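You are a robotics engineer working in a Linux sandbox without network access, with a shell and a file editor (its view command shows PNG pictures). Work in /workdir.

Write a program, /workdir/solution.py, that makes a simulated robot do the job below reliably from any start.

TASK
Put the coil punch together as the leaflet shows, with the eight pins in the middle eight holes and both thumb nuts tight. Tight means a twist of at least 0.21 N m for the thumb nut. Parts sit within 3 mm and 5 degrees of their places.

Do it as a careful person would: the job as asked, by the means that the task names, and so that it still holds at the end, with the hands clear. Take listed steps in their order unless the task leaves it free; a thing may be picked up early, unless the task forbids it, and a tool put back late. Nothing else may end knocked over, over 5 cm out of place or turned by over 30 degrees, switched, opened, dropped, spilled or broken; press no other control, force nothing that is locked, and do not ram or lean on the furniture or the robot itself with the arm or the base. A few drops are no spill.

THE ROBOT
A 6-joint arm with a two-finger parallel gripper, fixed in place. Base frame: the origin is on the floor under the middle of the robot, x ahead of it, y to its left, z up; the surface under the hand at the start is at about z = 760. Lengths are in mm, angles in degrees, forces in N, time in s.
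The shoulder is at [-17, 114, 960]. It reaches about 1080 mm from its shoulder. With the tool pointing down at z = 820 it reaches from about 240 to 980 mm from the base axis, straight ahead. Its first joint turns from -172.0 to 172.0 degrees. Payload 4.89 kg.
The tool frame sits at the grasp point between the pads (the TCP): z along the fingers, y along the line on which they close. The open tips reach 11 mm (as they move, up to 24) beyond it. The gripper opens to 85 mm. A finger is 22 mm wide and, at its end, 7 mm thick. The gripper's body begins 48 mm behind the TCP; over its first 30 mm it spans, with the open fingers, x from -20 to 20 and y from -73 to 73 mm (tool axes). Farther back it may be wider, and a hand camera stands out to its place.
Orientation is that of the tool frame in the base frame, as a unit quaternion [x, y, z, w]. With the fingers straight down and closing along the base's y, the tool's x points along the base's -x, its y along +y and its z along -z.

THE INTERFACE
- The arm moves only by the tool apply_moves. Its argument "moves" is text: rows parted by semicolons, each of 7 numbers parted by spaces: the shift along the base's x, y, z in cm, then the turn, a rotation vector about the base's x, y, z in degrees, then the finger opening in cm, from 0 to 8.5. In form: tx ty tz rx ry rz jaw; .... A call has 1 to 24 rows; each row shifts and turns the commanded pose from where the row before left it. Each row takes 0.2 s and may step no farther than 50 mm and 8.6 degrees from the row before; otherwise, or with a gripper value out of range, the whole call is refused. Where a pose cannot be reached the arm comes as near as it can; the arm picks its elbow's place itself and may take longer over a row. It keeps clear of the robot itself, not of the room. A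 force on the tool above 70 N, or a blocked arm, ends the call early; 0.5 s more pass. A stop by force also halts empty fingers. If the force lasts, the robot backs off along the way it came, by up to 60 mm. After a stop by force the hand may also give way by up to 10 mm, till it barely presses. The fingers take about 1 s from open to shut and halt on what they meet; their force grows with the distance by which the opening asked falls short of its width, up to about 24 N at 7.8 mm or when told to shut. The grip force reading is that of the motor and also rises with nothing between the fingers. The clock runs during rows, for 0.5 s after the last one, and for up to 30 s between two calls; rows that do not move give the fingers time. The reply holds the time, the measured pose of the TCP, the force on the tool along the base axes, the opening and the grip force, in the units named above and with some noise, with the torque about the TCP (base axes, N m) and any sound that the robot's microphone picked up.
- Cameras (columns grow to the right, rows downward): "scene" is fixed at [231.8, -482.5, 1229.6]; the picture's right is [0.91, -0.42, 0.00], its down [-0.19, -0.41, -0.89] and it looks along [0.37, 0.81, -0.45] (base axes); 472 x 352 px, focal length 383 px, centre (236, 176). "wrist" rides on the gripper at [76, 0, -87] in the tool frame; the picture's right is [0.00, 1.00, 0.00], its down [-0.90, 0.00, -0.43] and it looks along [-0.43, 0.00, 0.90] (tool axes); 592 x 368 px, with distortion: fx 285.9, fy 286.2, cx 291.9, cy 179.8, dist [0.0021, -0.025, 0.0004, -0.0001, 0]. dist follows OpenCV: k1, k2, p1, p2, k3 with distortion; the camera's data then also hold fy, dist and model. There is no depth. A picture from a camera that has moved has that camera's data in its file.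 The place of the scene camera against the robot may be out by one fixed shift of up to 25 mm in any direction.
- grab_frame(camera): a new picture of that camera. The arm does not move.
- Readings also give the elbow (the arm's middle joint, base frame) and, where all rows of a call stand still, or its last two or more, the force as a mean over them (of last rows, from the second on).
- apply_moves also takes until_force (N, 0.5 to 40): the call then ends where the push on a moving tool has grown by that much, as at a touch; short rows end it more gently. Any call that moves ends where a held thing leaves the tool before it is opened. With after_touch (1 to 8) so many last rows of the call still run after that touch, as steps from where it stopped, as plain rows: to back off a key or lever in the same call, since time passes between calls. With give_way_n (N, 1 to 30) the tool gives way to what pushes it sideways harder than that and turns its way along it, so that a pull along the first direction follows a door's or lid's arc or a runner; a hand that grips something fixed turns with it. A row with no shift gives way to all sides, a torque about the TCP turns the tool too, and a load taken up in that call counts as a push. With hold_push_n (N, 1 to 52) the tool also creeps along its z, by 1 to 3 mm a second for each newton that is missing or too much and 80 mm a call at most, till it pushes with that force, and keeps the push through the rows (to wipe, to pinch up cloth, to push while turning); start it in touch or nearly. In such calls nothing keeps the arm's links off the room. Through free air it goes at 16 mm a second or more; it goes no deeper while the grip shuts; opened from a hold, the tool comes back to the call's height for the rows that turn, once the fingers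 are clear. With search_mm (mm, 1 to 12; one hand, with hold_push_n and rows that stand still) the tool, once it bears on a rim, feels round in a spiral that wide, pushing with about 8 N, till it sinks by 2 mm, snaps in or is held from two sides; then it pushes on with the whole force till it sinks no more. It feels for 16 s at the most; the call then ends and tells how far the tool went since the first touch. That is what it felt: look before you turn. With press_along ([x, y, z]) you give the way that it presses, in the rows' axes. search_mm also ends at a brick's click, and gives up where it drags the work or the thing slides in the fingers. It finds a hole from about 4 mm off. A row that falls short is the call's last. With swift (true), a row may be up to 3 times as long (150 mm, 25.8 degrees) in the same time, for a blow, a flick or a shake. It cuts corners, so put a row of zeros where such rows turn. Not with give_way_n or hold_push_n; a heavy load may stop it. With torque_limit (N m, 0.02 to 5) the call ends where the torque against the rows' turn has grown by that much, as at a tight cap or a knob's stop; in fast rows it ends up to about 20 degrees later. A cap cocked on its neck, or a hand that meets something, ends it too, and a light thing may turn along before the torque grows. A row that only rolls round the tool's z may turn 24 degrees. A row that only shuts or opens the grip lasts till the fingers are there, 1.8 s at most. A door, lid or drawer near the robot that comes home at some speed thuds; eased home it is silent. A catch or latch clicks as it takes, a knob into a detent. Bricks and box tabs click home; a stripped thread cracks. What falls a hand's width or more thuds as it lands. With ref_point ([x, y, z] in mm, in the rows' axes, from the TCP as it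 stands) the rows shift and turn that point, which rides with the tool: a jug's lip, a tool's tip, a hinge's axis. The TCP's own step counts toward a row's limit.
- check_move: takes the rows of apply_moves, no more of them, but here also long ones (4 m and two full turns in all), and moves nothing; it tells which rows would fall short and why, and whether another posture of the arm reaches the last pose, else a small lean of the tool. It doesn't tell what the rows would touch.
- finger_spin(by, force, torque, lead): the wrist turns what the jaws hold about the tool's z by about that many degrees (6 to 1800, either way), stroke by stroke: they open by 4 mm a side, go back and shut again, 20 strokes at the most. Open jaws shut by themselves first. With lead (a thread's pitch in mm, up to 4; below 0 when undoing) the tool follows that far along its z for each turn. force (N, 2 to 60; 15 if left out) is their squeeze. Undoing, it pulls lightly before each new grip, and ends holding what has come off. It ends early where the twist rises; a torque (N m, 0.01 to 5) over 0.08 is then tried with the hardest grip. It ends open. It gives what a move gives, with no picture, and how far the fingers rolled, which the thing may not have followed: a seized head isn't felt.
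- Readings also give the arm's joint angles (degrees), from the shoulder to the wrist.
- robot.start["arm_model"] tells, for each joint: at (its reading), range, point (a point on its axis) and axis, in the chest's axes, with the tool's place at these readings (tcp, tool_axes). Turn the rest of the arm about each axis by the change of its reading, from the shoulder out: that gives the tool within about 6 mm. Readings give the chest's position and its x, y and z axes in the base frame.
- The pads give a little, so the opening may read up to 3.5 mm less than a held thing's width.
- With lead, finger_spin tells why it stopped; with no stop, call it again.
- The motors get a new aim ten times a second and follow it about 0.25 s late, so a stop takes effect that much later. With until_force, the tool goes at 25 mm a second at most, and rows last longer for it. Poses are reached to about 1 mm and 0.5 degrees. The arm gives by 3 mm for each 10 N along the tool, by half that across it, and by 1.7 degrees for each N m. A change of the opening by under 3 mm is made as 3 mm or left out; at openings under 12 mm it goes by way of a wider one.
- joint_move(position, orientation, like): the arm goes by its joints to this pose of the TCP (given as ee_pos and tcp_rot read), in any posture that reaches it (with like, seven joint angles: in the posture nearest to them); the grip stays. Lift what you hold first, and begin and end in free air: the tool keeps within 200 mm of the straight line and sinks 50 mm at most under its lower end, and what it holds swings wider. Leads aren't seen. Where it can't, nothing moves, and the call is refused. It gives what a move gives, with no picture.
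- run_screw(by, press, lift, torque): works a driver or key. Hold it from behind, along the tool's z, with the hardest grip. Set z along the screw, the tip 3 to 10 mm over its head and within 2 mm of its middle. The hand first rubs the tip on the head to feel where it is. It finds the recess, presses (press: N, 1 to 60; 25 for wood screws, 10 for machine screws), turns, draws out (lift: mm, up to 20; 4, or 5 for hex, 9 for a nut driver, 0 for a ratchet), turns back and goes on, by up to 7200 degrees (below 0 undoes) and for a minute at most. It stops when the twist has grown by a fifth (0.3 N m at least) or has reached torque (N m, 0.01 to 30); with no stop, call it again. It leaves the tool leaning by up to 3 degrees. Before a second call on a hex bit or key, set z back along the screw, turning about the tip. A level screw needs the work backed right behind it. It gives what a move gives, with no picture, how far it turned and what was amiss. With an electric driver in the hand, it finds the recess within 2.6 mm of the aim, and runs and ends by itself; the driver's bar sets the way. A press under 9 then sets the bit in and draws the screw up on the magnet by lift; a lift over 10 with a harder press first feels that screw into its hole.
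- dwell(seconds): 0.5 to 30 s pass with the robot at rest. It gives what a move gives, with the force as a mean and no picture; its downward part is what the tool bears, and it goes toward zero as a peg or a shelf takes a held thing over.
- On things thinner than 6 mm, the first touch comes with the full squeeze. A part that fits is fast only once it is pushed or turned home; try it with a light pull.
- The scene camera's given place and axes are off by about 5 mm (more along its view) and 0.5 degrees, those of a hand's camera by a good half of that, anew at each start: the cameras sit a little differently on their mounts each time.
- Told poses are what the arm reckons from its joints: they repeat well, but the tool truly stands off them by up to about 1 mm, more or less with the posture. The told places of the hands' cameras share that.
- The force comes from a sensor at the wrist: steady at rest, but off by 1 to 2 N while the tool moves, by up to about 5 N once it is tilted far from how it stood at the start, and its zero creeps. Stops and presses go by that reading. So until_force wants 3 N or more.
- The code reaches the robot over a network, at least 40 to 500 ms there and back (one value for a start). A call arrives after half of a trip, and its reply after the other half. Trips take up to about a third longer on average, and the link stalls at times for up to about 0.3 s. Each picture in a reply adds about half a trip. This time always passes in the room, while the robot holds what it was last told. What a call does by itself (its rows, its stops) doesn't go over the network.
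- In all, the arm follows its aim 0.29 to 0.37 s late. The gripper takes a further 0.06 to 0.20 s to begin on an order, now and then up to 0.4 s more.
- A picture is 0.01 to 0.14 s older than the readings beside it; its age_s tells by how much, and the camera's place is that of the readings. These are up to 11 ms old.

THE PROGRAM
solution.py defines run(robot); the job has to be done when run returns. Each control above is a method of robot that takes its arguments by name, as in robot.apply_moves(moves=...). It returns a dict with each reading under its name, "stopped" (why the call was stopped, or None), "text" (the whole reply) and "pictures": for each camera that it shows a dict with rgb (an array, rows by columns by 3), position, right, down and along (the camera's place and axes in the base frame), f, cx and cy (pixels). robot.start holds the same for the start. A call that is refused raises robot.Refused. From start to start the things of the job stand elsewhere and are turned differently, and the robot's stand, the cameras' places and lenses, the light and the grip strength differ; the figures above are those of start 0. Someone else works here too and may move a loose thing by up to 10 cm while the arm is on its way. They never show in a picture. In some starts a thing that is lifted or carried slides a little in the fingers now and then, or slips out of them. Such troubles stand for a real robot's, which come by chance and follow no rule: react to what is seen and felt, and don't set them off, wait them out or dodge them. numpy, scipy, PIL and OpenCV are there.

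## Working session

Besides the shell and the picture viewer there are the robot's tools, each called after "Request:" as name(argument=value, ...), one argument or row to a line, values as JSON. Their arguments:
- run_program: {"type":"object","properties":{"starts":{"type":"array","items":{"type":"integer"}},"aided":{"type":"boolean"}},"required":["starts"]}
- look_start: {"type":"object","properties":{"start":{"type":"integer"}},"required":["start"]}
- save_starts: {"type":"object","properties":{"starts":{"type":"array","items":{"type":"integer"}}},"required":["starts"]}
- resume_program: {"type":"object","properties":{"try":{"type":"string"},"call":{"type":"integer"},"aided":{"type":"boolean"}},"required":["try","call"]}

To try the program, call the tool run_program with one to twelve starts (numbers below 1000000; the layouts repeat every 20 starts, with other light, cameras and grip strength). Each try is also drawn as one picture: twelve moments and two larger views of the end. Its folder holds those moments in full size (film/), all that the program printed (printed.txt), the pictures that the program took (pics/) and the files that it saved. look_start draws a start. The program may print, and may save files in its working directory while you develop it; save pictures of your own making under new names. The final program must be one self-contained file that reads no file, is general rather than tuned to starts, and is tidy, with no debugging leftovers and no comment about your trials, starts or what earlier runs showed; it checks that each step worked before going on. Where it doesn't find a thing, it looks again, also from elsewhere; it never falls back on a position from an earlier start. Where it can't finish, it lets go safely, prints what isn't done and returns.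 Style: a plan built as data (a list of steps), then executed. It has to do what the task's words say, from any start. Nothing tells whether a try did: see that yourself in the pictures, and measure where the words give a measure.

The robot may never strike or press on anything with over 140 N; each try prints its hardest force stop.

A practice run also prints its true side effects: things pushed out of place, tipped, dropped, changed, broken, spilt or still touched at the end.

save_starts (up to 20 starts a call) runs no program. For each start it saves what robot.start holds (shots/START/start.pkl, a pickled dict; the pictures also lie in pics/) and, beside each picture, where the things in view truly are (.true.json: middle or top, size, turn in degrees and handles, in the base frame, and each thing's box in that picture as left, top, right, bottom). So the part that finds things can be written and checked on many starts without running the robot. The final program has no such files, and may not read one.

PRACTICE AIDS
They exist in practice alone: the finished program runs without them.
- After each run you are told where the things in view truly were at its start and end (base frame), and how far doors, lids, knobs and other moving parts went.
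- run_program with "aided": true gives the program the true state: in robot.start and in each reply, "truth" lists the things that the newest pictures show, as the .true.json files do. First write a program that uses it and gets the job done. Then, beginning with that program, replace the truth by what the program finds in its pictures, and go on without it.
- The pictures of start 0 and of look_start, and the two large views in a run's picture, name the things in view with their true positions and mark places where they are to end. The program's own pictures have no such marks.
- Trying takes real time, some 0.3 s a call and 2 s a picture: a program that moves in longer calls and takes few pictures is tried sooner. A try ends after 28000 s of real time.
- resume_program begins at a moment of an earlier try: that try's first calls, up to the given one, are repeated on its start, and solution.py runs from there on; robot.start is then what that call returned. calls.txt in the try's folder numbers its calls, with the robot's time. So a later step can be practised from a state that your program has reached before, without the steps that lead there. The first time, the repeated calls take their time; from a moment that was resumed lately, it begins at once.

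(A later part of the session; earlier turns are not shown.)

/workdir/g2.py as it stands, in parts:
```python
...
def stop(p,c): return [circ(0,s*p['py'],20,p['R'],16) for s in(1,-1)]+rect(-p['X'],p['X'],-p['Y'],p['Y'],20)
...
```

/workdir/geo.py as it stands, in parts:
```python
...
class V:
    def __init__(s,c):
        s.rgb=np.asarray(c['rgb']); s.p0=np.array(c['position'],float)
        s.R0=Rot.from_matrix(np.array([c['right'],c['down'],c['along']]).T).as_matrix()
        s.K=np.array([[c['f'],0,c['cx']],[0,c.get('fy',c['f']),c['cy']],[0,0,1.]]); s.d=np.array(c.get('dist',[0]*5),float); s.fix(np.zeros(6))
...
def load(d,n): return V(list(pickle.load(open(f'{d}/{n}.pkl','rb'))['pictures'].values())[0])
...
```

View /workdir/v/s.png

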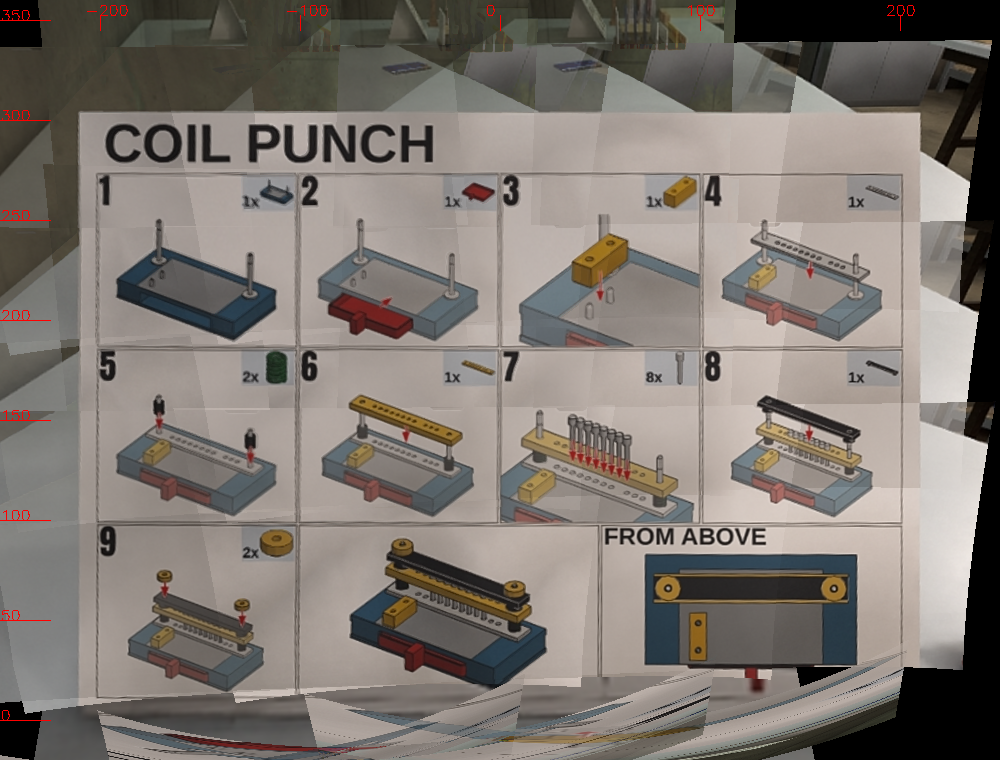

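```bash
cd /workdir; mkdir -p src; cat > src/a_head.py <<'E'
"""Assembles the coil punch in the order of its leaflet.

Lengths are in mm and angles in degrees. A pose is a 4 x 4 matrix; the frame of a part lies in the
middle of its underside. Parts are found by their colours in pictures of the hand camera and then
measured by fitting their edges, on the table, in the fingers and in their places.
"""
from dataclasses import dataclass, field
from functools import cached_property

import cv2
import numpy as np
from scipy import ndimage
from scipy.spatial import cKDTree
from scipy.spatial.transform import Rotation

TABLE = 760.0


class Trouble(Exception):
    """A step went wrong; it may be tried again."""


# ---------------------------------------------------------------- poses

def pose(x=0.0, y=0.0, z=0.0, yaw=0.0):
    c, s = np.cos(np.radians(yaw)), np.sin(np.radians(yaw))
    return np.array([[c, -s, 0, x], [s, c, 0, y], [0, 0, 1, z], [0, 0, 0, 1]], float)


def motion(six):
    """The pose for a shift and a rotation vector."""
    T = np.eye(4)
    T[:3, :3] = cv2.Rodrigues(np.radians(np.asarray(six[3:], float)))[0]
    T[:3, 3] = six[:3]
    return T


def turn(x=0.0, y=0.0, z=0.0):
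    return motion([0, 0, 0, x, y, z])


def rotvec(R):
    return Rotation.from_matrix(R[:3, :3]).as_rotvec(degrees=True)


def six_of(T):
    return np.r_[T[:3, 3], rotvec(T)]


def inv(T):
    out = np.eye(4)
    out[:3, :3] = T[:3, :3].T
    out[:3, 3] = -T[:3, :3].T @ T[:3, 3]
    return out


def apply(T, points):
    return np.asarray(points) @ T[:3, :3].T + T[:3, 3]


def shifted(T, shift):
    out = T.copy()
    out[:3, 3] += shift
    return out


def raised(T, height):
    return shifted(T, [0, 0, height])


def yaw_of(T):
    return np.degrees(np.arctan2(-T[0, 1], T[1, 1]))


def wrap(angle):
    return (angle + 180) % 360 - 180


def apart(A, B):
    return float(np.hypot(*(A[:2, 3] - B[:2, 3])))


def span(reach, step):
    n = int(np.ceil(reach / step - 1e-9))
    return np.arange(-n, n + 1) * step


def grid(*axes):
    return np.stack(np.meshgrid(*axes, indexing="ij"), -1).reshape(-1, len(axes))


DOWN = turn(y=180)

E
cat > src/b_shapes.py <<'E'
# ---------------------------------------------------------------- shapes

class Box:
    def __init__(self, x, y, z):
        self.lo, self.hi = np.array([x, y, z], float).T

    def cuts(self, eye, rays, grow):
        """Which of the stretches from the eye to eye + ray pass through the solid."""
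        with np.errstate(divide="ignore", invalid="ignore"):
            a, b = (self.lo - grow - eye) / rays, (self.hi + grow - eye) / rays
        enter, leave = np.minimum(a, b).max(-1), np.maximum(a, b).min(-1)
        return (enter < leave) & (enter < 1) & (leave > 0)

    def covers(self, xy, grow=0.0):
        return ((xy > self.lo[:2] - grow) & (xy < self.hi[:2] + grow)).all(-1)

    def skin(self, step):
        counts = np.ceil((self.hi - self.lo) / step).astype(int) + 1
        points = grid(*[np.linspace(a, b, n) for a, b, n in zip(self.lo, self.hi, counts)])
        return points[((points == self.lo) | (points == self.hi)).any(1)]


class Rod:
    """An upright cylinder."""

    def __init__(self, x, y, radius, z):
        self.xy, self.radius, self.z = np.array([x, y], float), radius, np.array(z, float)

    def cuts(self, eye, rays, grow):
        off = eye[:2] - self.xy
        a, b = (rays[..., :2] ** 2).sum(-1) + 1e-9, rays[..., :2] @ off
        root = np.sqrt(np.maximum(b * b - a * (off @ off - (self.radius + grow) ** 2), 0))
        with np.errstate(divide="ignore", invalid="ignore"):
            low, high = ((h - eye[2]) / rays[..., 2] for h in self.z + [-grow, grow])
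        enter = np.maximum((-b - root) / a, np.minimum(low, high))
        leave = np.minimum((-b + root) / a, np.maximum(low, high))
        return (enter < leave) & (enter < 1) & (leave > 0)

    def covers(self, xy, grow=0.0):
        return np.linalg.norm(xy - self.xy, axis=-1) < self.radius + grow

    def skin(self, step):
        count = int(2 * np.pi * self.radius / step) + 4
        levels = np.linspace(*self.z, int(np.ceil(np.ptp(self.z) / step)) + 1)
        return np.vstack([circle(*self.xy, z, self.radius, count)[:, :3] for z in levels])

    def flanks(self, eye):
        """The two lines of the outline, as seen from the eye."""
        off = eye[:2] - self.xy
        half = np.arccos(min(1.0, self.radius / max(np.hypot(*off), 1e-6)))
        angles = np.arctan2(off[1], off[0]) + np.array([half, -half])
        feet = self.xy + self.radius * np.c_[np.cos(angles), np.sin(angles)]
        step = max(1.5, np.ptp(self.z) / 14)
        return np.vstack([line([*p, self.z[0]], [*p, self.z[1]], step) for p in feet])


# Edges are tables of samples: point, direction, and whether the left side is known to be the darker.

def line(a, b, step=6.0):
    a, b = np.array(a, float), np.array(b, float)
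    length = np.linalg.norm(b - a)
    n = max(3, int(length / step))
    share = (np.arange(n)[:, None] + 0.5) / n
    return np.c_[a + share * (b - a), np.tile((b - a) / length, (n, 1)), np.zeros(n)]


def circle(x, y, z, radius, n=16, hole=False):
    a = (np.arange(n) + 0.5) * 2 * np.pi / n
    c, s = np.cos(a), np.sin(a)
    return np.c_[x + radius * c, y + radius * s, np.full(n, z), -s, c, 0 * a, np.full(n, float(hole))]


def rectangle(x, y, z, step=6.0):
    corners = [(x[0], y[0], z), (x[1], y[0], z), (x[1], y[1], z), (x[0], y[1], z)]
    return np.vstack([line(corners[i - 1], corners[i], step) for i in range(4)])


def uprights(x, y, z):
    return np.vstack([line([a, b, z[0]], [a, b, z[1]], 4) for a in x for b in y])


def both(half):
    return (-half, half)


@dataclass(eq=False)
class Kind:
    """What a sort of thing looks like and how it is held."""
    name: str
    solids: list
    edges: list
    rounds: list = field(default_factory=list)      # cylinders whose outline can be seen
    colour: str = "white"
    level: float = 0.0                              # height at which its colour is sought
    bare: list = field(default_factory=list)        # patches on it without that colour
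    yaws: tuple = (0,)                              # headings to try, as arguments of arange
    rests: tuple = (0,)                             # heights above the table at which it may lie

    @cached_property
    def samples(self):
        return np.vstack(self.edges)

    @cached_property
    def skin(self):
        return np.vstack([solid.skin(5.0) for solid in self.solids])

    @cached_property
    def radius(self):
        return float(np.hypot(*self.skin[:, :2].T).max())

    def seen_from(self, eye):
        return np.vstack([self.samples] + [rod.flanks(eye) for rod in self.rounds])

    def covers(self, xy, grow=0.0):
        return np.any([solid.covers(xy, grow) for solid in self.solids], axis=0)


@dataclass(eq=False)
class Thing:
    kind: Kind
    pose: np.ndarray

    @property
    def skin(self):
        return apply(self.pose, self.kind.skin)

    def covers(self, xy, grow=0.0):
        return self.kind.covers((xy - self.pose[:2, 3]) @ self.pose[:2, :2], grow)


# ---------------------------------------------------------------- the parts

DECK, ROW, POST_TOP = 40.0, 25.0, 125.0
POSTS = (-98.0, 98.0)
HOLES = (np.arange(12) - 5.5) * 12.7
DOWEL_X, DOWELS = -62.5, (-48.0, -16.0)
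NESTS = [(x, y) for x in (-45, -15, 15, 45) for y in (-18, 18)]

BASE = Kind(
    "punch base",
    [Box(both(125), both(65), (0, DECK))]
    + [Rod(x, ROW, 4, (DECK, POST_TOP)) for x in POSTS]
    + [Rod(x, ROW, 14, (DECK, DECK + 3)) for x in POSTS]
    + [Rod(DOWEL_X, y, 3, (DECK, DECK + 14)) for y in DOWELS],
    [rectangle(both(85), (-64.6, 47.5), DECK), rectangle(both(124.7), both(64.7), DECK - 1, 12)]
    + [circle(x, ROW, DECK, 3.25, 8, hole=True) for x in HOLES]
    + [circle(x, ROW, DECK + 2.9, 14, 20) for x in POSTS]
    + [circle(x, ROW, POST_TOP, 3, 8) for x in POSTS],
    rounds=[Rod(x, ROW, 4, (DECK + 6, POST_TOP - 3)) for x in POSTS],
    colour="blue", level=DECK - 6, bare=[Box(both(85), (-80, 47), (0, 1))], yaws=(0, 360, 5))

TRAY = Kind(
    "chip tray",
    [Box(both(73), both(56), (0, 2)), Box(both(73), (-56, -54), (0, 20)), Box(both(73), (54, 56), (0, 20)),
     Box((-73, -71), both(56), (0, 20)), Box((71, 73), both(56), (0, 20)), Box(both(6), (-86, -56), (0, 30))],
    [rectangle(both(73), both(56), 19.5), rectangle(both(73), both(56), 0.5),
     rectangle(both(6), (-86, -58), 29.5, 3)],
    colour="red", level=12, yaws=(0, 360, 5))

STOP = Kind(
    "paper stop", [Box(both(10), both(28), (0, 20))],
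    [rectangle(both(9.9), both(27.9), 20, 3), rectangle(both(10), both(28), 0, 5)]
    + [circle(0, y, 20, 3.45, 14, hole=True) for y in both(16)],
    colour="yellow", level=12, yaws=(0, 180, 7.5))


def plate(name, thickness, bore, **looks):
    """A perforated plate; one mark of its row is blank, which tells its ends apart."""
    return Kind(
        name, [Box(both(115), both(17), (0, thickness))],
        [rectangle(both(115), both(17), thickness), rectangle(both(115), both(17), 0, 12)]
        + [circle(x, 0, thickness, bore, 10, hole=True) for x in np.delete(HOLES, 8)]
        + [circle(x, 0, thickness, 4.35, 16, hole=True) for x in POSTS],
        yaws=(0, 180, 2.5), rests=(14, 0), **looks)


STRIPPER = plate("stripper plate", 6, 3.65, colour="hole", level=6)
CARRIER = plate("pin carrier", 12, 3.12, colour="yellow", level=7)

BAR = Kind(
    "pressure bar", [Box(both(115), both(14), (11, 21))] + [Rod(x, 0, 11, (0, 11)) for x in POSTS],
    [rectangle(both(114.8), both(13.8), 21, 4), rectangle(both(114.8), both(13.8), 11, 8)]
    + [circle(x, 0, 21, 4.55, 24, hole=True) for x in POSTS],
    colour="dark", level=16, yaws=(0, 180, 2.5), rests=(14, 0))

SPRING = Kind(
    "die spring", [Rod(0, 0, 8.7, (0, 25))],
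    [circle(0, 0, 24.4, 6, 20, hole=True), circle(0, 0, 24.2, 8.7, 24), circle(0, 0, 1, 8.7, 16)],
    rounds=[Rod(0, 0, 8.7, (2, 23))], colour="green", level=13)

NUT = Kind(
    "thumb nut", [Rod(0, 0, 14.7, (0, 15))],
    [circle(0, 0, 15, 4.2, 20, hole=True), circle(0, 0, 15, 14.6, 32), circle(0, 0, 0, 14.6, 20)],
    colour="yellow", level=8)

PIN = Kind(
    "punch pin", [Rod(0, 0, 3, (0, 41)), Rod(0, 0, 5.5, (41, 51))],
    [circle(0, 0, 50.9, 5.3, 20), circle(0, 0, 41, 5.4, 20), circle(0, 0, 0.5, 2.6, 16)],
    rounds=[Rod(0, 0, 2.95, (2, 40)), Rod(0, 0, 5.45, (41, 51))], level=46)

BLOCK = Kind(
    "pin block", [Box(both(62), both(34), (0, 28))],
    [rectangle(both(61.9), both(33.9), 27.9, 4), rectangle(both(62), both(34), 0, 8),
     uprights(both(62), both(34), (0, 28))],
    colour="brown", level=16, yaws=(0, 180, 5))


def fingertip(opening):
    """How far the tips reach beyond the tool's origin."""
    return 24.3 - 57.15 + np.sqrt(57.15 ** 2 - (opening / 2 - 5.7) ** 2)


def hand(opening):
    """The gripper with its camera, in the tool's frame."""
    tip, side = fingertip(opening), opening / 2
    solids = [Box(both(20), both(73), (-85, -48)), Rod(0, 0, 40, (-200, -75)),
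              Box((-56, 110), both(20), (-120, -78))]
    for half, inner, outer, low, high in ((11, 0, 7, 0, 38), (11, 7, 14, 6, 36), (13, 4, 22, 33, 46),
                                          (20, 0, 34, 44, 58), (20, -6, 46, 58, 75)):
        for sign in both(1):
            y = sorted(sign * np.minimum([side + inner, side + outer], [60, 73]))
            solids.append(Box(both(half), y, (tip - high, tip - low)))
    return solids


# The leaflet: x to its right, y up the sheet. Its drawings are (x, y, half width, half height).
SHEET_SIZE, SHEET_LEAN = (420, 303), 30.0
DRAWINGS = [(-152, 220, 36, 18), (-55, 212, 34, 18), (50, 212, 42, 22), (151, 215, 34, 18),
            (-152, 125, 34, 16), (-52, 128, 34, 20), (50, 120, 40, 20), (151, 126, 30, 22),
            (-152, 38, 28, 18), (-28, 55, 42, 26), (125, 55, 53, 28), (-115, 287, 82, 9)]

E
cat > src/c_view.py <<'E'
# ---------------------------------------------------------------- pictures

def told_pose(picture):
    T = np.eye(4)
    axes = np.array([picture["right"], picture["down"], picture["along"]], float).T
    T[:3, :3] = Rotation.from_matrix(axes).as_matrix()
    T[:3, 3] = picture["position"]
    return T


def ramp(value, low, high):
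    return np.clip((value - low) / (high - low), 0, 1).astype(np.float32)


def sample(image, uv, how=cv2.INTER_LINEAR):
    """The image's values at a two-dimensional array of pixel positions."""
    uv = uv.astype(np.float32)
    return cv2.remap(image, uv[..., 0], uv[..., 1], how, borderMode=cv2.BORDER_REPLICATE)


class View:
    """A picture with its camera. `fix` is the calibrated error of the camera's told pose."""

    def __init__(self, picture, fix=np.eye(4), tool=None, opening=85.0):
        self.rgb = np.asarray(picture["rgb"], np.float32)
        self.told, self.tool, self.opening = told_pose(picture), tool, opening
        self.focal = np.array([picture["f"], picture.get("fy", picture["f"])])
        self.centre = np.array([picture["cx"], picture["cy"]])
        self.dist = np.array(picture.get("dist", np.zeros(5)), float)
        self.pose = self.told @ fix

    @property
    def eye(self):
        return self.pose[:3, 3]

    def project(self, points):
        q = (points - self.eye) @ self.pose[:3, :3]
        depth = np.maximum(q[..., 2], 1e-3)
        x, y = np.clip(q[..., 0] / depth, -1.4, 1.4), np.clip(q[..., 1] / depth, -1.0, 1.0)
        k1, k2, p1, p2, k3 = self.dist
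        r = x * x + y * y
        gain = 1 + r * (k1 + r * (k2 + r * k3))
        bent = np.stack([x * gain + 2 * p1 * x * y + p2 * (r + 2 * x * x),
                         y * gain + p1 * (r + 2 * y * y) + 2 * p2 * x * y], -1)
        return bent * self.focal + self.centre

    def inside(self, uv, margin=3):
        return ((uv > margin) & (uv < np.array(self.rgb.shape[1::-1]) - 1 - margin)).all(-1)

    def rays(self, uv):
        lens = np.array([[self.focal[0], 0, self.centre[0]], [0, self.focal[1], self.centre[1]], [0, 0, 1]])
        flat = cv2.undistortPoints(np.asarray(uv, float).reshape(-1, 1, 2), lens, self.dist)[:, 0]
        return np.c_[flat, np.ones(len(flat))] @ self.pose[:3, :3].T

    def on_level(self, uv, z):
        rays = self.rays(uv)
        return self.eye + rays * ((z - self.eye[2]) / np.minimum(rays[:, 2], -1e-3))[:, None]

    def hidden_by(self, T, solids, points, grow):
        back = inv(T)
        eye = apply(back, self.eye)
        rays = apply(back, points) - eye
        return np.any([solid.cuts(eye, rays, grow) for solid in solids], axis=0)

    def shows(self, points, things=(), slack=0.8):
        """Which points lie in the picture, clear of the fingers and of these things."""
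        seen = self.inside(self.project(points))
        if self.tool is not None:
            seen &= ~self.hidden_by(self.tool, hand(self.opening)[3:], points, slack)
        for thing in things:
            seen &= ~self.hidden_by(thing.pose, thing.kind.solids, points, 0.5)
        return seen

    @cached_property
    def balanced(self):
        """The picture with the cloth on the table made white."""
        pixels = self.rgb[::4, ::4].reshape(-1, 3) + 1
        bright, pale = pixels.max(1), pixels.min(1) / pixels.max(1)
        cloth = (pale > 0.75) & (bright < 250) & (bright > 0.6 * np.percentile(bright, 90))
        white = np.median(pixels[cloth], 0) if cloth.sum() > 100 else np.full(3, np.percentile(bright, 90))
        return cv2.GaussianBlur(self.rgb, (0, 0), 0.6) / white.astype(np.float32)

    @cached_property
    def colours(self):
        """For each colour, how well every pixel has it, from 0 to 1."""
        hue, saturation, value = cv2.split(cv2.cvtColor(self.balanced, cv2.COLOR_RGB2HSV))
        vivid = ramp(saturation, 0.22, 0.4) * ramp(value * saturation, 0.04, 0.09)

        def near(middle, half):
            return vivid * ramp(abs(wrap(hue - middle)), half + 3, half - 3)

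        around = cv2.morphologyEx(value, cv2.MORPH_CLOSE, np.ones((41, 41), np.uint8)) + 0.02
        close_by = cv2.morphologyEx(value, cv2.MORPH_CLOSE, np.ones((15, 15), np.uint8)) + 0.02
        return {"red": near(0, 14), "brown": near(25, 10), "yellow": near(52, 16), "green": near(130, 35),
                "blue": near(205, 22), "vivid": vivid * ramp(saturation, 0.35, 0.45),
                "dark": ramp(value / around, 0.75, 0.45) * (1 - vivid),
                "hole": ramp(value / close_by, 0.85, 0.55) * ramp(close_by, 0.4, 0.55),
                "white": ramp(value, 0.45, 0.6) * ramp(saturation, 0.25, 0.15)}

    @cached_property
    def slopes(self):
        """Per pixel, relative to brightness: the colour's structure tensor and the grey's gradient."""
        smooth = cv2.GaussianBlur(self.rgb, (0, 0), 0.9)
        scale = 8 * (smooth.mean(2, keepdims=True) + 25)
        dx, dy = cv2.Sobel(smooth, -1, 1, 0) / scale, cv2.Sobel(smooth, -1, 0, 1) / scale
        return np.dstack([(dx * dx).mean(2), (dx * dy).mean(2), (dy * dy).mean(2), dx.mean(2), dy.mean(2)])


# ---------------------------------------------------------------- fitting edges

@dataclass
class Fit:
    pose: np.ndarray
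    support: float      # share of the visible edge samples that lie on an edge of the picture
    count: int          # visible samples

    def good(self, support=0.5, count=20):
        return self.support >= support and self.count >= count


class Outline:
    """The edge samples of a kind at a pose that a view shows, with their normals in the picture."""

    def __init__(self, view, kind, T, others=()):
        edges = kind.seen_from(apply(inv(T), view.eye))
        world = apply(T, edges[:, :3])
        keep = view.shows(world, others) & ~view.hidden_by(T, kind.solids, world, -0.7)
        edges, world = edges[keep], world[keep]
        self.view, self.points, self.hole = view, edges[:, :3], edges[:, 6] > 0
        self.uv = view.project(world)
        along = view.project(world + 0.1 * edges[:, 3:6] @ T[:3, :3].T) - self.uv
        self.along = along / (np.linalg.norm(along, axis=1, keepdims=True) + 1e-9)
        self.normal = self.along[:, ::-1] * [-1, 1]

    def jacobian(self, T):
        """Pixels per step of the part's six freedoms."""
        steps = [self.view.project(apply(T @ motion(step), self.points)) for step in 0.05 * np.eye(6)]
        return (np.stack(steps, -1) - self.uv[..., None]) / 0.05

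    def response(self, uv):
        """How much of an edge of the right direction each sample meets at these pixels, from 0 to 1."""
        height, width = self.view.rgb.shape[:2]
        u, v = np.moveaxis(np.clip(np.rint(uv), 0, [width - 1, height - 1]).astype(np.int32), -1, 0)
        xx, xy, yy, gx, gy = np.moveaxis(self.view.slopes[v, u], -1, 0)
        nx, ny = self.normal.T.astype(np.float32)
        across = np.maximum(xx * nx * nx + 2 * xy * nx * ny + yy * ny * ny, 0)
        strength = np.where(self.hole, gx * nx + gy * ny, np.sqrt(across))
        strength = np.maximum(strength - 0.7 * np.sqrt(np.maximum(xx + yy - across, 0)), 0)
        return strength / (strength + 0.05)

    def match(self, reach):
        """Seeks the edge along each normal. Gives the offsets in pixels and where there is one."""
        offsets = span(reach + 1.5, 0.25)
        uv = self.uv[:, None] + self.normal[:, None] * offsets[:, None]
        profile = np.mean([sample(self.view.rgb, uv + side * self.along[:, None], cv2.INTER_CUBIC)
                           for side in (-0.7, 0, 0.7)], axis=0)
        slope = 4 * ndimage.gaussian_filter1d(profile, 2, axis=1, order=1)
        slope = np.where(self.hole[:, None], slope.mean(2), np.sqrt((slope ** 2).mean(2)))
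        a, b, c = slope[:, :-2], slope[:, 1:-1], slope[:, 2:]
        peaks = (b > a) & (b >= c) & (b > 1.5 + 0.015 * profile.mean((1, 2))[:, None])
        peaks &= abs(offsets[1:-1]) <= reach
        best = (peaks * np.sqrt(abs(b)) * np.exp(-(offsets[1:-1] / reach) ** 2)).argmax(1)
        a, b, c, found = (table[np.arange(len(best)), best] for table in (a, b, c, peaks))
        return offsets[best + 1] + 0.125 * (a - c) / np.minimum(a - 2 * b + c, -1e-6), found


def outlines(views, kind, T, others=()):
    every = (Outline(view, kind, T, others) for view in views)
    return [outline for outline in every if len(outline.uv) >= 4]


def sweep(views, kind, T, ranges, others=()):
    """Tries all poses within the ranges of the six freedoms, and gives the one that meets most edges."""
    seen = outlines(views, kind, T, others)
    if not seen:
        return T
    jacobians = [outline.jacobian(T) for outline in seen]
    gain = np.percentile(np.linalg.norm(np.vstack(jacobians), axis=1), 80, axis=0)
    step = np.minimum(1.5 / np.maximum(gain, 1e-3), 3.0)
    while np.prod(2 * np.ceil(np.asarray(ranges) / step) + 1) > 12000:
        step *= 1.1
    trials = grid(*map(span, ranges, step)).astype(np.float32)
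    score = 0
    for outline, J in zip(seen, jacobians):
        flat, uv = J.reshape(-1, 6).T.astype(np.float32), outline.uv.astype(np.float32)
        score += np.concatenate([outline.response(uv + (some @ flat).reshape(len(some), -1, 2)).sum(1)
                                 for some in np.array_split(trials, len(trials) // 500 + 1)])
    far = (trials / np.maximum(ranges, 1e-3)) ** 2
    return T @ motion(trials[np.argmax(score * (1 - 0.04 * far.sum(1)))])


def robust_step(J, miss, at, spread, scale):
    """The step that best explains the misses; `at` is the way come so far from the prior."""
    prior = np.diag(1 / np.maximum(spread, 1e-4) ** 2)
    step = np.zeros(len(at))
    for _ in range(5):
        weight = 1 / (1 + ((miss - J @ step) / scale) ** 2) ** 2 / 0.5 ** 2
        step = np.linalg.solve(J.T @ (J * weight[:, None]) + prior, J.T @ (miss * weight) - prior @ at)
    return step


def refine(views, kind, T, spread, others=(), prior=None):
    """Fits the pose to the edges nearby; `spread` is how far each freedom may be from the prior."""
    prior = T if prior is None else prior
    for reach in (3.0, 2.5, 1.5, 1.5):
        seen = outlines(views, kind, T, others)
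        if not seen:
            return Fit(T, 0.0, 0)
        miss, found = map(np.concatenate, zip(*[outline.match(reach) for outline in seen]))
        J = np.vstack([np.einsum("nc,nck->nk", o.normal, o.jacobian(T)) for o in seen])
        step = robust_step(J[found], miss[found], six_of(inv(prior) @ T), np.asarray(spread, float), reach / 2)
        T = T @ motion(step)
    return Fit(T, float(np.mean(found & (abs(miss - J @ step) < 0.7))), len(miss))


def measure(views, kind, T, reach, swing=0.0, others=(), lift=0.4):
    """Measures a thing that stands upright within `reach` mm and `swing` degrees of a pose."""
    swing = swing if len(kind.yaws) > 1 else 0.0
    T = sweep(views, kind, T, (reach, reach, 0, 0, 0, swing), others)
    return refine(views, kind, T, (3, 3, lift, 0, 0, 3 if swing else 0), others)


def calibrate(views, T, fix):
    """Fits the error of the camera's mount along with the base's pose. Gives both."""
    spread = np.array([5, 5, 0, 0, 0, 3, 4, 4, 4, 0.6, 0.6, 0.6])
    alone = [refine([view], BASE, sweep([view], BASE, T, (13, 13, 0, 0, 0, 2)), (5, 5, 5, 1, 1, 3))
             for view in views]
    usable = [(view, fit.pose) for view, fit in zip(views, alone) if fit.good(0.55, 120)]
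    if len(usable) < 3:
        raise Trouble("the base is not seen well enough to calibrate the camera")
    spots = [Outline(view, BASE, found) for view, found in usable]

    def pixels(change):
        for view in views:
            view.pose = view.told @ fix @ motion(change[6:])
        return np.concatenate([o.view.project(apply(T @ motion(change[:6]), o.points)).ravel() for o in spots])

    seen, change = np.concatenate([o.uv.ravel() for o in spots]), np.zeros(12)
    for scale in (30, 5, 1, 0.5):
        now = pixels(change)
        J = np.stack([pixels(change + step) - now for step in 0.01 * np.eye(12)], 1) / 0.01
        change = change + robust_step(J, seen - now, change, spread, scale)
    if np.median(abs(seen - pixels(change))) > 0.6:
        raise Trouble("the views of the base do not agree")
    return fix @ motion(change[6:]), T @ motion(change[:6])


# ---------------------------------------------------------------- the leaflet

def sheet_points(step, margin=0.0):
    """Points of the leaflet on its sheet, and in the frame of its foot on the table."""
    width, height = SHEET_SIZE
    flat = grid(span(width / 2 + margin - step, step), np.arange(step / 2, height + margin, step))
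    lean = np.radians(SHEET_LEAN)
    return flat, np.c_[flat[:, 0], flat[:, 1] * np.sin(lean), flat[:, 1] * np.cos(lean)]


def find_leaflet(views, middle, reach, step, swing, count):
    """Correlates the layout of the drawings with the pictures. Gives the best pose and its score."""
    flat, points = sheet_points(count)
    ink = np.any([(abs(flat - box[:2]) < box[2:]).all(1) for box in DRAWINGS], axis=0).astype(np.float32)
    shifts = grid(span(reach[0], step), span(reach[1], step), [0])
    best = (middle, -1.0)
    lights = [cv2.GaussianBlur(np.minimum(view.balanced.min(2), 1), (0, 0), 2.5) for view in views]
    for angle in span(swing, step / 3):
        T = middle @ pose(yaw=angle)
        world = apply(T, points)
        total = np.zeros((len(shifts), len(points)), np.float32)
        weight = np.zeros_like(total)
        for view, light in zip(views, lights):
            uv = view.project(world + shifts[:, None])
            seen = view.inside(uv) if view.tool is None else view.inside(uv) & view.shows(world, slack=6)
            total += seen * sample(light, uv)
            weight += seen
        seen = weight > 0
        n = np.maximum(seen.sum(1, keepdims=True), 1)
        light = total / np.maximum(weight, 1)
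        light, dark = seen * (light - light.sum(1, keepdims=True) / n), seen * (ink - (seen @ ink)[:, None] / n)
        score = -(light * dark).sum(1) / np.sqrt((light ** 2).sum(1) * (dark ** 2).sum(1) + 1e-6)
        score *= np.sqrt(seen.mean(1))
        if score.max() > best[1]:
            best = (shifted(T, shifts[score.argmax()]), float(score.max()))
    return best


def leaflet_thing(T):
    """The leaflet as an obstacle: the sheet, and the room of its stand behind it."""
    width, height = SHEET_SIZE
    lean = np.radians(SHEET_LEAN)
    levels = np.linspace(0, height, 21)
    stairs = [Box(both(width / 2), (a * np.sin(lean), b * np.sin(lean) + 8), (a * np.cos(lean), b * np.cos(lean)))
              for a, b in zip(levels, levels[1:])]
    return Thing(Kind("leaflet", stairs + [Box(both(width / 2), (0, 190), (0, 3))], []), T)

E
cat > src/e_arm.py <<'E'
# ---------------------------------------------------------------- the arm

class Chain:
    """The arm's kinematics, to tell in advance which poses it reaches."""

    def __init__(self, start):
        model, used = start["arm_model"], [0, 1, 3, 4, 5, 6]
        chest = np.eye(4)
        chest[:3, :3], chest[:3, 3] = np.array(start["chest axes"]).T, start["chest position"]
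        self.home = np.array(model["at"])[used]
        self.limits = np.array(model["range"])[used] + [8, -8]
        self.limits[2, 0] += 12
        self.points = apply(chest, np.array(model["point"])[used])
        self.axes = np.array(model["axis"])[used] @ chest[:3, :3].T
        tool = np.eye(4)
        tool[:3, :3], tool[:3, 3] = np.array(model["tool_axes"]).T, model["tcp"]
        self.tool = chest @ tool

    def forward(self, joints):
        """The tool's pose, and the points and axes of the joints."""
        T, points, axes = np.eye(4), [], []
        for point, axis, angle in zip(self.points, self.axes, joints - self.home):
            points.append(apply(T, point))
            axes.append(T[:3, :3] @ axis)
            step = turn(*axis * angle)
            step[:3, 3] = point - step[:3, :3] @ point
            T = T @ step
        return T @ self.tool, np.array(points), np.array(axes)

    def azimuth(self, T):
        return np.degrees(np.arctan2(*(T[:2, 3] - self.points[0, :2])[::-1]))

    def solve(self, T):
        """The joints for a pose, elbow up and with room to spare, or None."""
        joints = self.home.copy()
        swing = self.azimuth(T) - self.azimuth(self.tool)
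        joints[0] += swing
        joints[5] += swing - wrap(yaw_of(T) - yaw_of(self.tool))
        for _ in range(25):
            now, points, axes = self.forward(joints)
            miss = np.r_[T[:3, 3] - now[:3, 3], 300 * np.radians(rotvec(T[:3, :3] @ now[:3, :3].T))]
            if np.linalg.norm(miss) < 0.5:
                joints[5] = wrap(joints[5])
                within = (joints > self.limits[:, 0]) & (joints < self.limits[:, 1])
                return joints if within.all() else None
            J = np.r_[np.cross(axes, now[:3, 3] - points).T, 300 * axes.T]
            step = np.degrees(np.linalg.solve(J.T @ J + 100 * np.eye(6), J.T @ miss))
            joints += step / max(1, abs(step).max() / 25)
            joints[2] = max(joints[2], 5)
        return None

    def between(self, A, B, step, swing):
        """Poses from A to B. The tool turns the way round that its last joint allows."""
        yaw = wrap(yaw_of(B) - yaw_of(A))
        if abs(yaw) > 10:
            rolls = [wrap(self.home[5] + self.azimuth(T) - self.azimuth(self.tool) - yaw_of(T) + yaw_of(self.tool))
                     if joints is None else joints[5] for T in (A, B) for joints in [self.solve(T)]]
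            wanted = self.azimuth(B) - self.azimuth(A) - (rolls[1] - rolls[0])
            yaw += 360 * np.round((wanted - yaw) / 360)
        lean = rotvec(pose(yaw=-yaw) @ B @ inv(A))
        shift = B[:3, 3] - A[:3, 3]
        n = int(max(1, np.ceil(np.linalg.norm(shift) / step), np.ceil(np.hypot(yaw, np.linalg.norm(lean)) / swing)))
        poses = [pose(yaw=s * yaw) @ turn(*s * lean) @ A for s in np.arange(1, n + 1) / n]
        for i, T in enumerate(poses):
            T[:3, 3] = A[:3, 3] + shift * (i + 1) / n
        return poses


class Arm:
    """Moves the tool to poses, and takes pictures."""

    def __init__(self, robot):
        self.robot, self.chain = robot, Chain(robot.start)
        self.read(robot.start)
        self.aim, self.jaw = self.pose, min(self.opening, 85.0)
        self.first_mount = inv(self.pose) @ told_pose(robot.start["pictures"]["wrist"])
        self.mounts, self.fix = [np.zeros(6)], np.eye(4)

    def read(self, reply):
        self.reply = reply
        self.pose = np.eye(4)
        self.pose[:3, :3] = Rotation.from_quat(reply["tcp_rot"]).as_matrix()
        self.pose[:3, 3] = reply["ee_pos"]
        self.force, self.torque = np.array(reply["wrist_force"]), np.array(reply["wrist_torque"])
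        self.opening = reply["width"]

    def follow(self, poses, jaw=None, rest=0, **options):
        """Runs through the poses, a row each. Tells whether it got to the end without a stop."""
        self.jaw = self.jaw if jaw is None else float(np.clip(jaw, 0, 85))
        poses = list(poses)
        poses += [poses[-1] if poses else self.aim] * rest
        for first in range(0, len(poses), 24):
            rows = []
            for T in poses[first:first + 24]:
                row = np.r_[(T[:3, 3] - self.aim[:3, 3]) / 10, rotvec(T @ inv(self.aim)), self.jaw / 10]
                rows.append(" ".join(f"{value:.4f}" for value in row))
                self.aim = T
            self.read(self.robot.apply_moves(moves="; ".join(rows), **options))
            if self.reply["stopped"]:
                self.aim = self.pose
                return False
        return True

    def move(self, *goals, step=40.0, **options):
        poses = [self.aim]
        for goal in goals:
            poses += self.chain.between(poses[-1], goal, step, 8.0)
        return self.follow(poses[1:], **options)

    def grip(self, opening):
        self.follow([], jaw=opening, rest=3)

    def view(self):
        picture = self.robot.grab_frame(camera="wrist")["pictures"]["wrist"]
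        told = told_pose(picture)
        self.mounts.append(six_of(inv(self.first_mount) @ inv(self.pose) @ told))
        mount = self.first_mount @ motion(np.median(self.mounts, axis=0))
        return View(picture, self.fix, told @ inv(mount), self.opening)

    def scene(self):
        return View(self.robot.grab_frame(camera="scene")["pictures"]["scene"])

E
cat src/a_head.py src/b_shapes.py src/c_view.py src/e_arm.py > core.py
cat > t_leaf.py <<'E'
from core import *
import pickle,time
from PIL import Image
ims=[]
for s in range(20):
    d=pickle.load(open(f'shots/{s}/start.pkl','rb')); v=View(d['pictures']['scene'])
    t=time.time()
    T,sc=find_leaflet([v],pose(850,100,TABLE,-90),(300,750),18,24,18)
    T2,sc2=find_leaflet([v],T,(24,24),4,6,10)
    print(s,T[:2,3],round(yaw_of(T)),round(sc,2),T2[:2,3],round(yaw_of(T2)),round(sc2,2),round(time.time()-t,1))
    im=np.ascontiguousarray(d['pictures']['scene']['rgb'])
    c=v.project(apply(T2,[[-210,0,0],[210,0,0],[210,151,262],[-210,151,262]]))
    cv2.polylines(im,[c.astype(np.int32)],True,(255,0,0),1); ims.append(cv2.resize(im,None,fx=.6,fy=.6,interpolation=cv2.INTER_AREA))
    ch=Chain(d); q=ch.solve(pose(900,100,820,30)@DOWN)
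Image.fromarray(np.vstack([np.hstack(ims[i:i+5]) for i in range(0,20,5)])).save('v/s.png')
E
OMP_NUM_THREADS=1 python3 t_leaf.py
```

```text
0 [850. 460.] -90 0.45 [862. 476.] -91 0.54 1.9
1 [886. 370.] -90 0.5 [898. 382.] -86 0.58 1.7
2 [922. 550.] -96 0.51 [922. 550.] -96 0.57 1.6
3 [868. 280.] -90 0.55 [864. 280.] -90 0.6 1.9
4 [940. 442.] -96 0.57 [956. 450.] -96 0.65 1.8
5 [904. 478.] -102 0.59 [908. 482.] -101 0.63 1.9
6 [742. 298.] -84 0.23 [754. 302.] -83 0.25 1.8
7 [886. 262.] -90 0.56 [886. 270.] -91 0.65 1.5
8 [868. 334.] -84 0.52 [876. 350.] -85 0.59 1.6
9 [994. 316.] -96 0.58 [1006.  320.] -92 0.65 1.5
10 [976. 298.] -84 0.56 [972. 294.] -84 0.65 1.4
11 [832. -98.] -90 0.53 [844. -74.] -91 0.61 1.4
12 [904. 244.] -84 0.6 [916. 264.] -84 0.64 1.5
13 [922. 352.] -90 0.5 [930. 360.] -86 0.6 1.8
14 [1030.  262.] -96 0.56 [1034.  262.] -95 0.62 1.7
15 [868. 370.] -96 0.3 [880. 382.] -96 0.39 1.9
16 [886. 424.] -90 0.36 [890. 428.] -89 0.41 1.7
17 [850. 442.] -90 0.52 [866. 450.] -90 0.63 1.9
18 [796. 280.] -90 0.55 [800. 288.] -89 0.59 1.7
19 [886. 460.] -96 0.53 [902. 476.] -93 0.59 1.9
```

View /workdir/v/s.png

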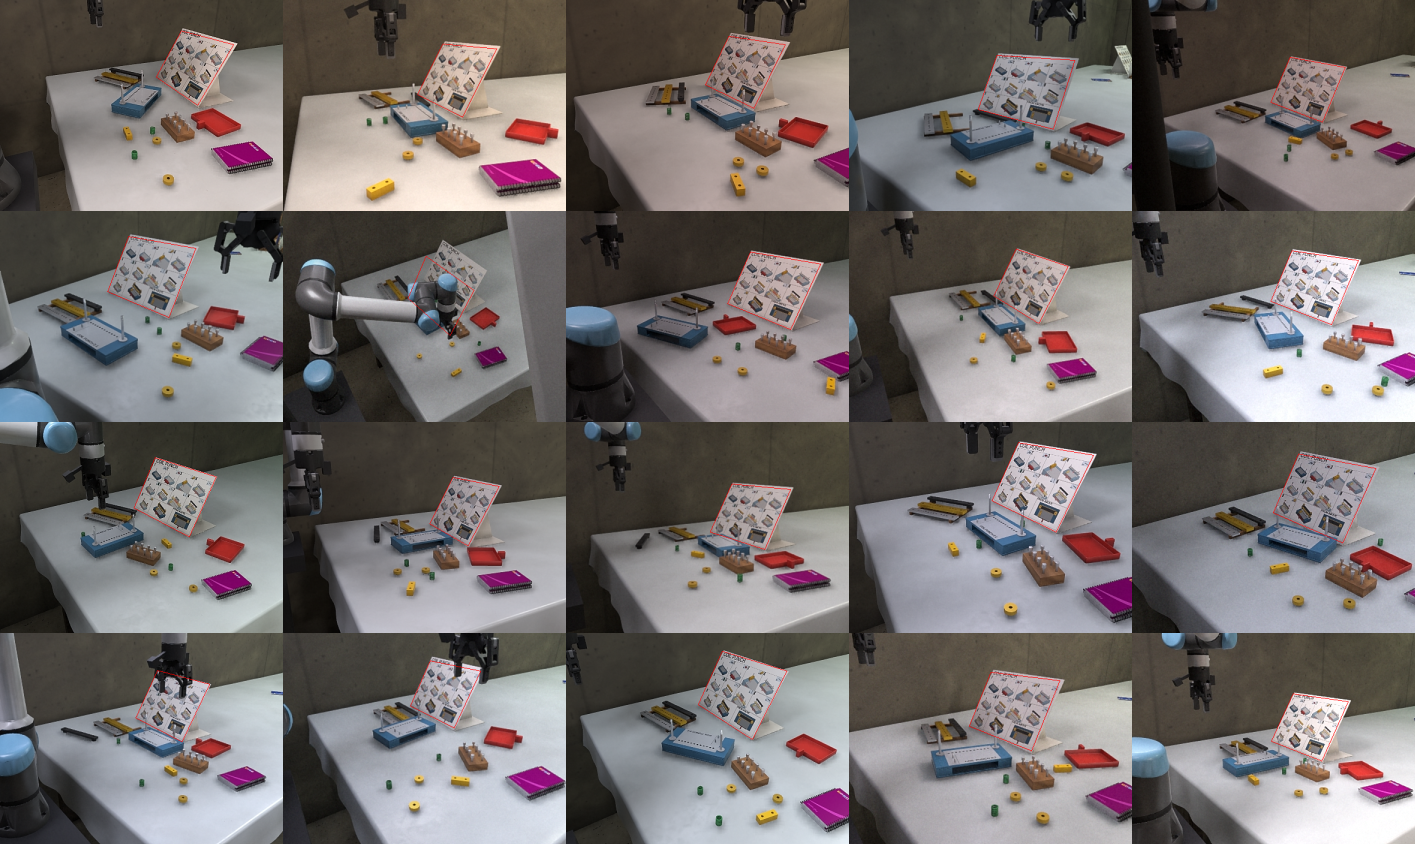

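```bash
cd /workdir; cat > dev_survey.py <<'E'

import pickle
def overlook(point):
    """A tool pose from which the camera looks down at a point of the table."""
    radius, azimuth = np.hypot(*point), np.degrees(np.arctan2(point[1], point[0]))
    reach = np.clip(radius - 35, 380, 780)
    lean = max(0.0, np.degrees(np.arctan2(radius - reach + 76, 445)) - 14)
    return pose(yaw=azimuth) @ pose(reach, 0, TABLE + 360) @ DOWN @ turn(y=-0.8 * lean)
def run(robot):
    arm=Arm(robot)
    arm.move(shifted(arm.aim,[0,0,1120-arm.aim[2,3]]), overlook(arm.aim[:2,3]*0.1),jaw=85)
    best=None
    for v in (View(robot.start['pictures']['scene']),arm.scene()):
        T,sc=find_leaflet([v],pose(850,100,TABLE,-90),(300,750),18,24,18)
        T,sc=find_leaflet([v],T,(24,24),4,6,10)
        if best is None or sc>best[1]: best=(T,sc,v)
    T,sc,v=best
    print(T[:2,3],yaw_of(T),sc)
    views=[]
    ys=T[1,3]+np.array([130,-130,-390,-650])
    if abs(arm.aim[1,3]-ys[0])>abs(arm.aim[1,3]-ys[-1]): ys=ys[::-1]
    for i,y in enumerate(ys):
        for x in (470,720,970)[::1-2*(i%2)]:
            if x>T[0,3] and y>T[1,3]-150: continue
            arm.move(overlook((x,y)),rest=1)
            views.append(arm.view())
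    pickle.dump(dict(leaf=T,views=[(v.rgb.astype(np.uint8),v.told,v.tool,v.opening) for v in views]),open('survey.pkl','wb'))
E
cat core.py dev_survey.py > solution.py
```

```text
(no output)
```

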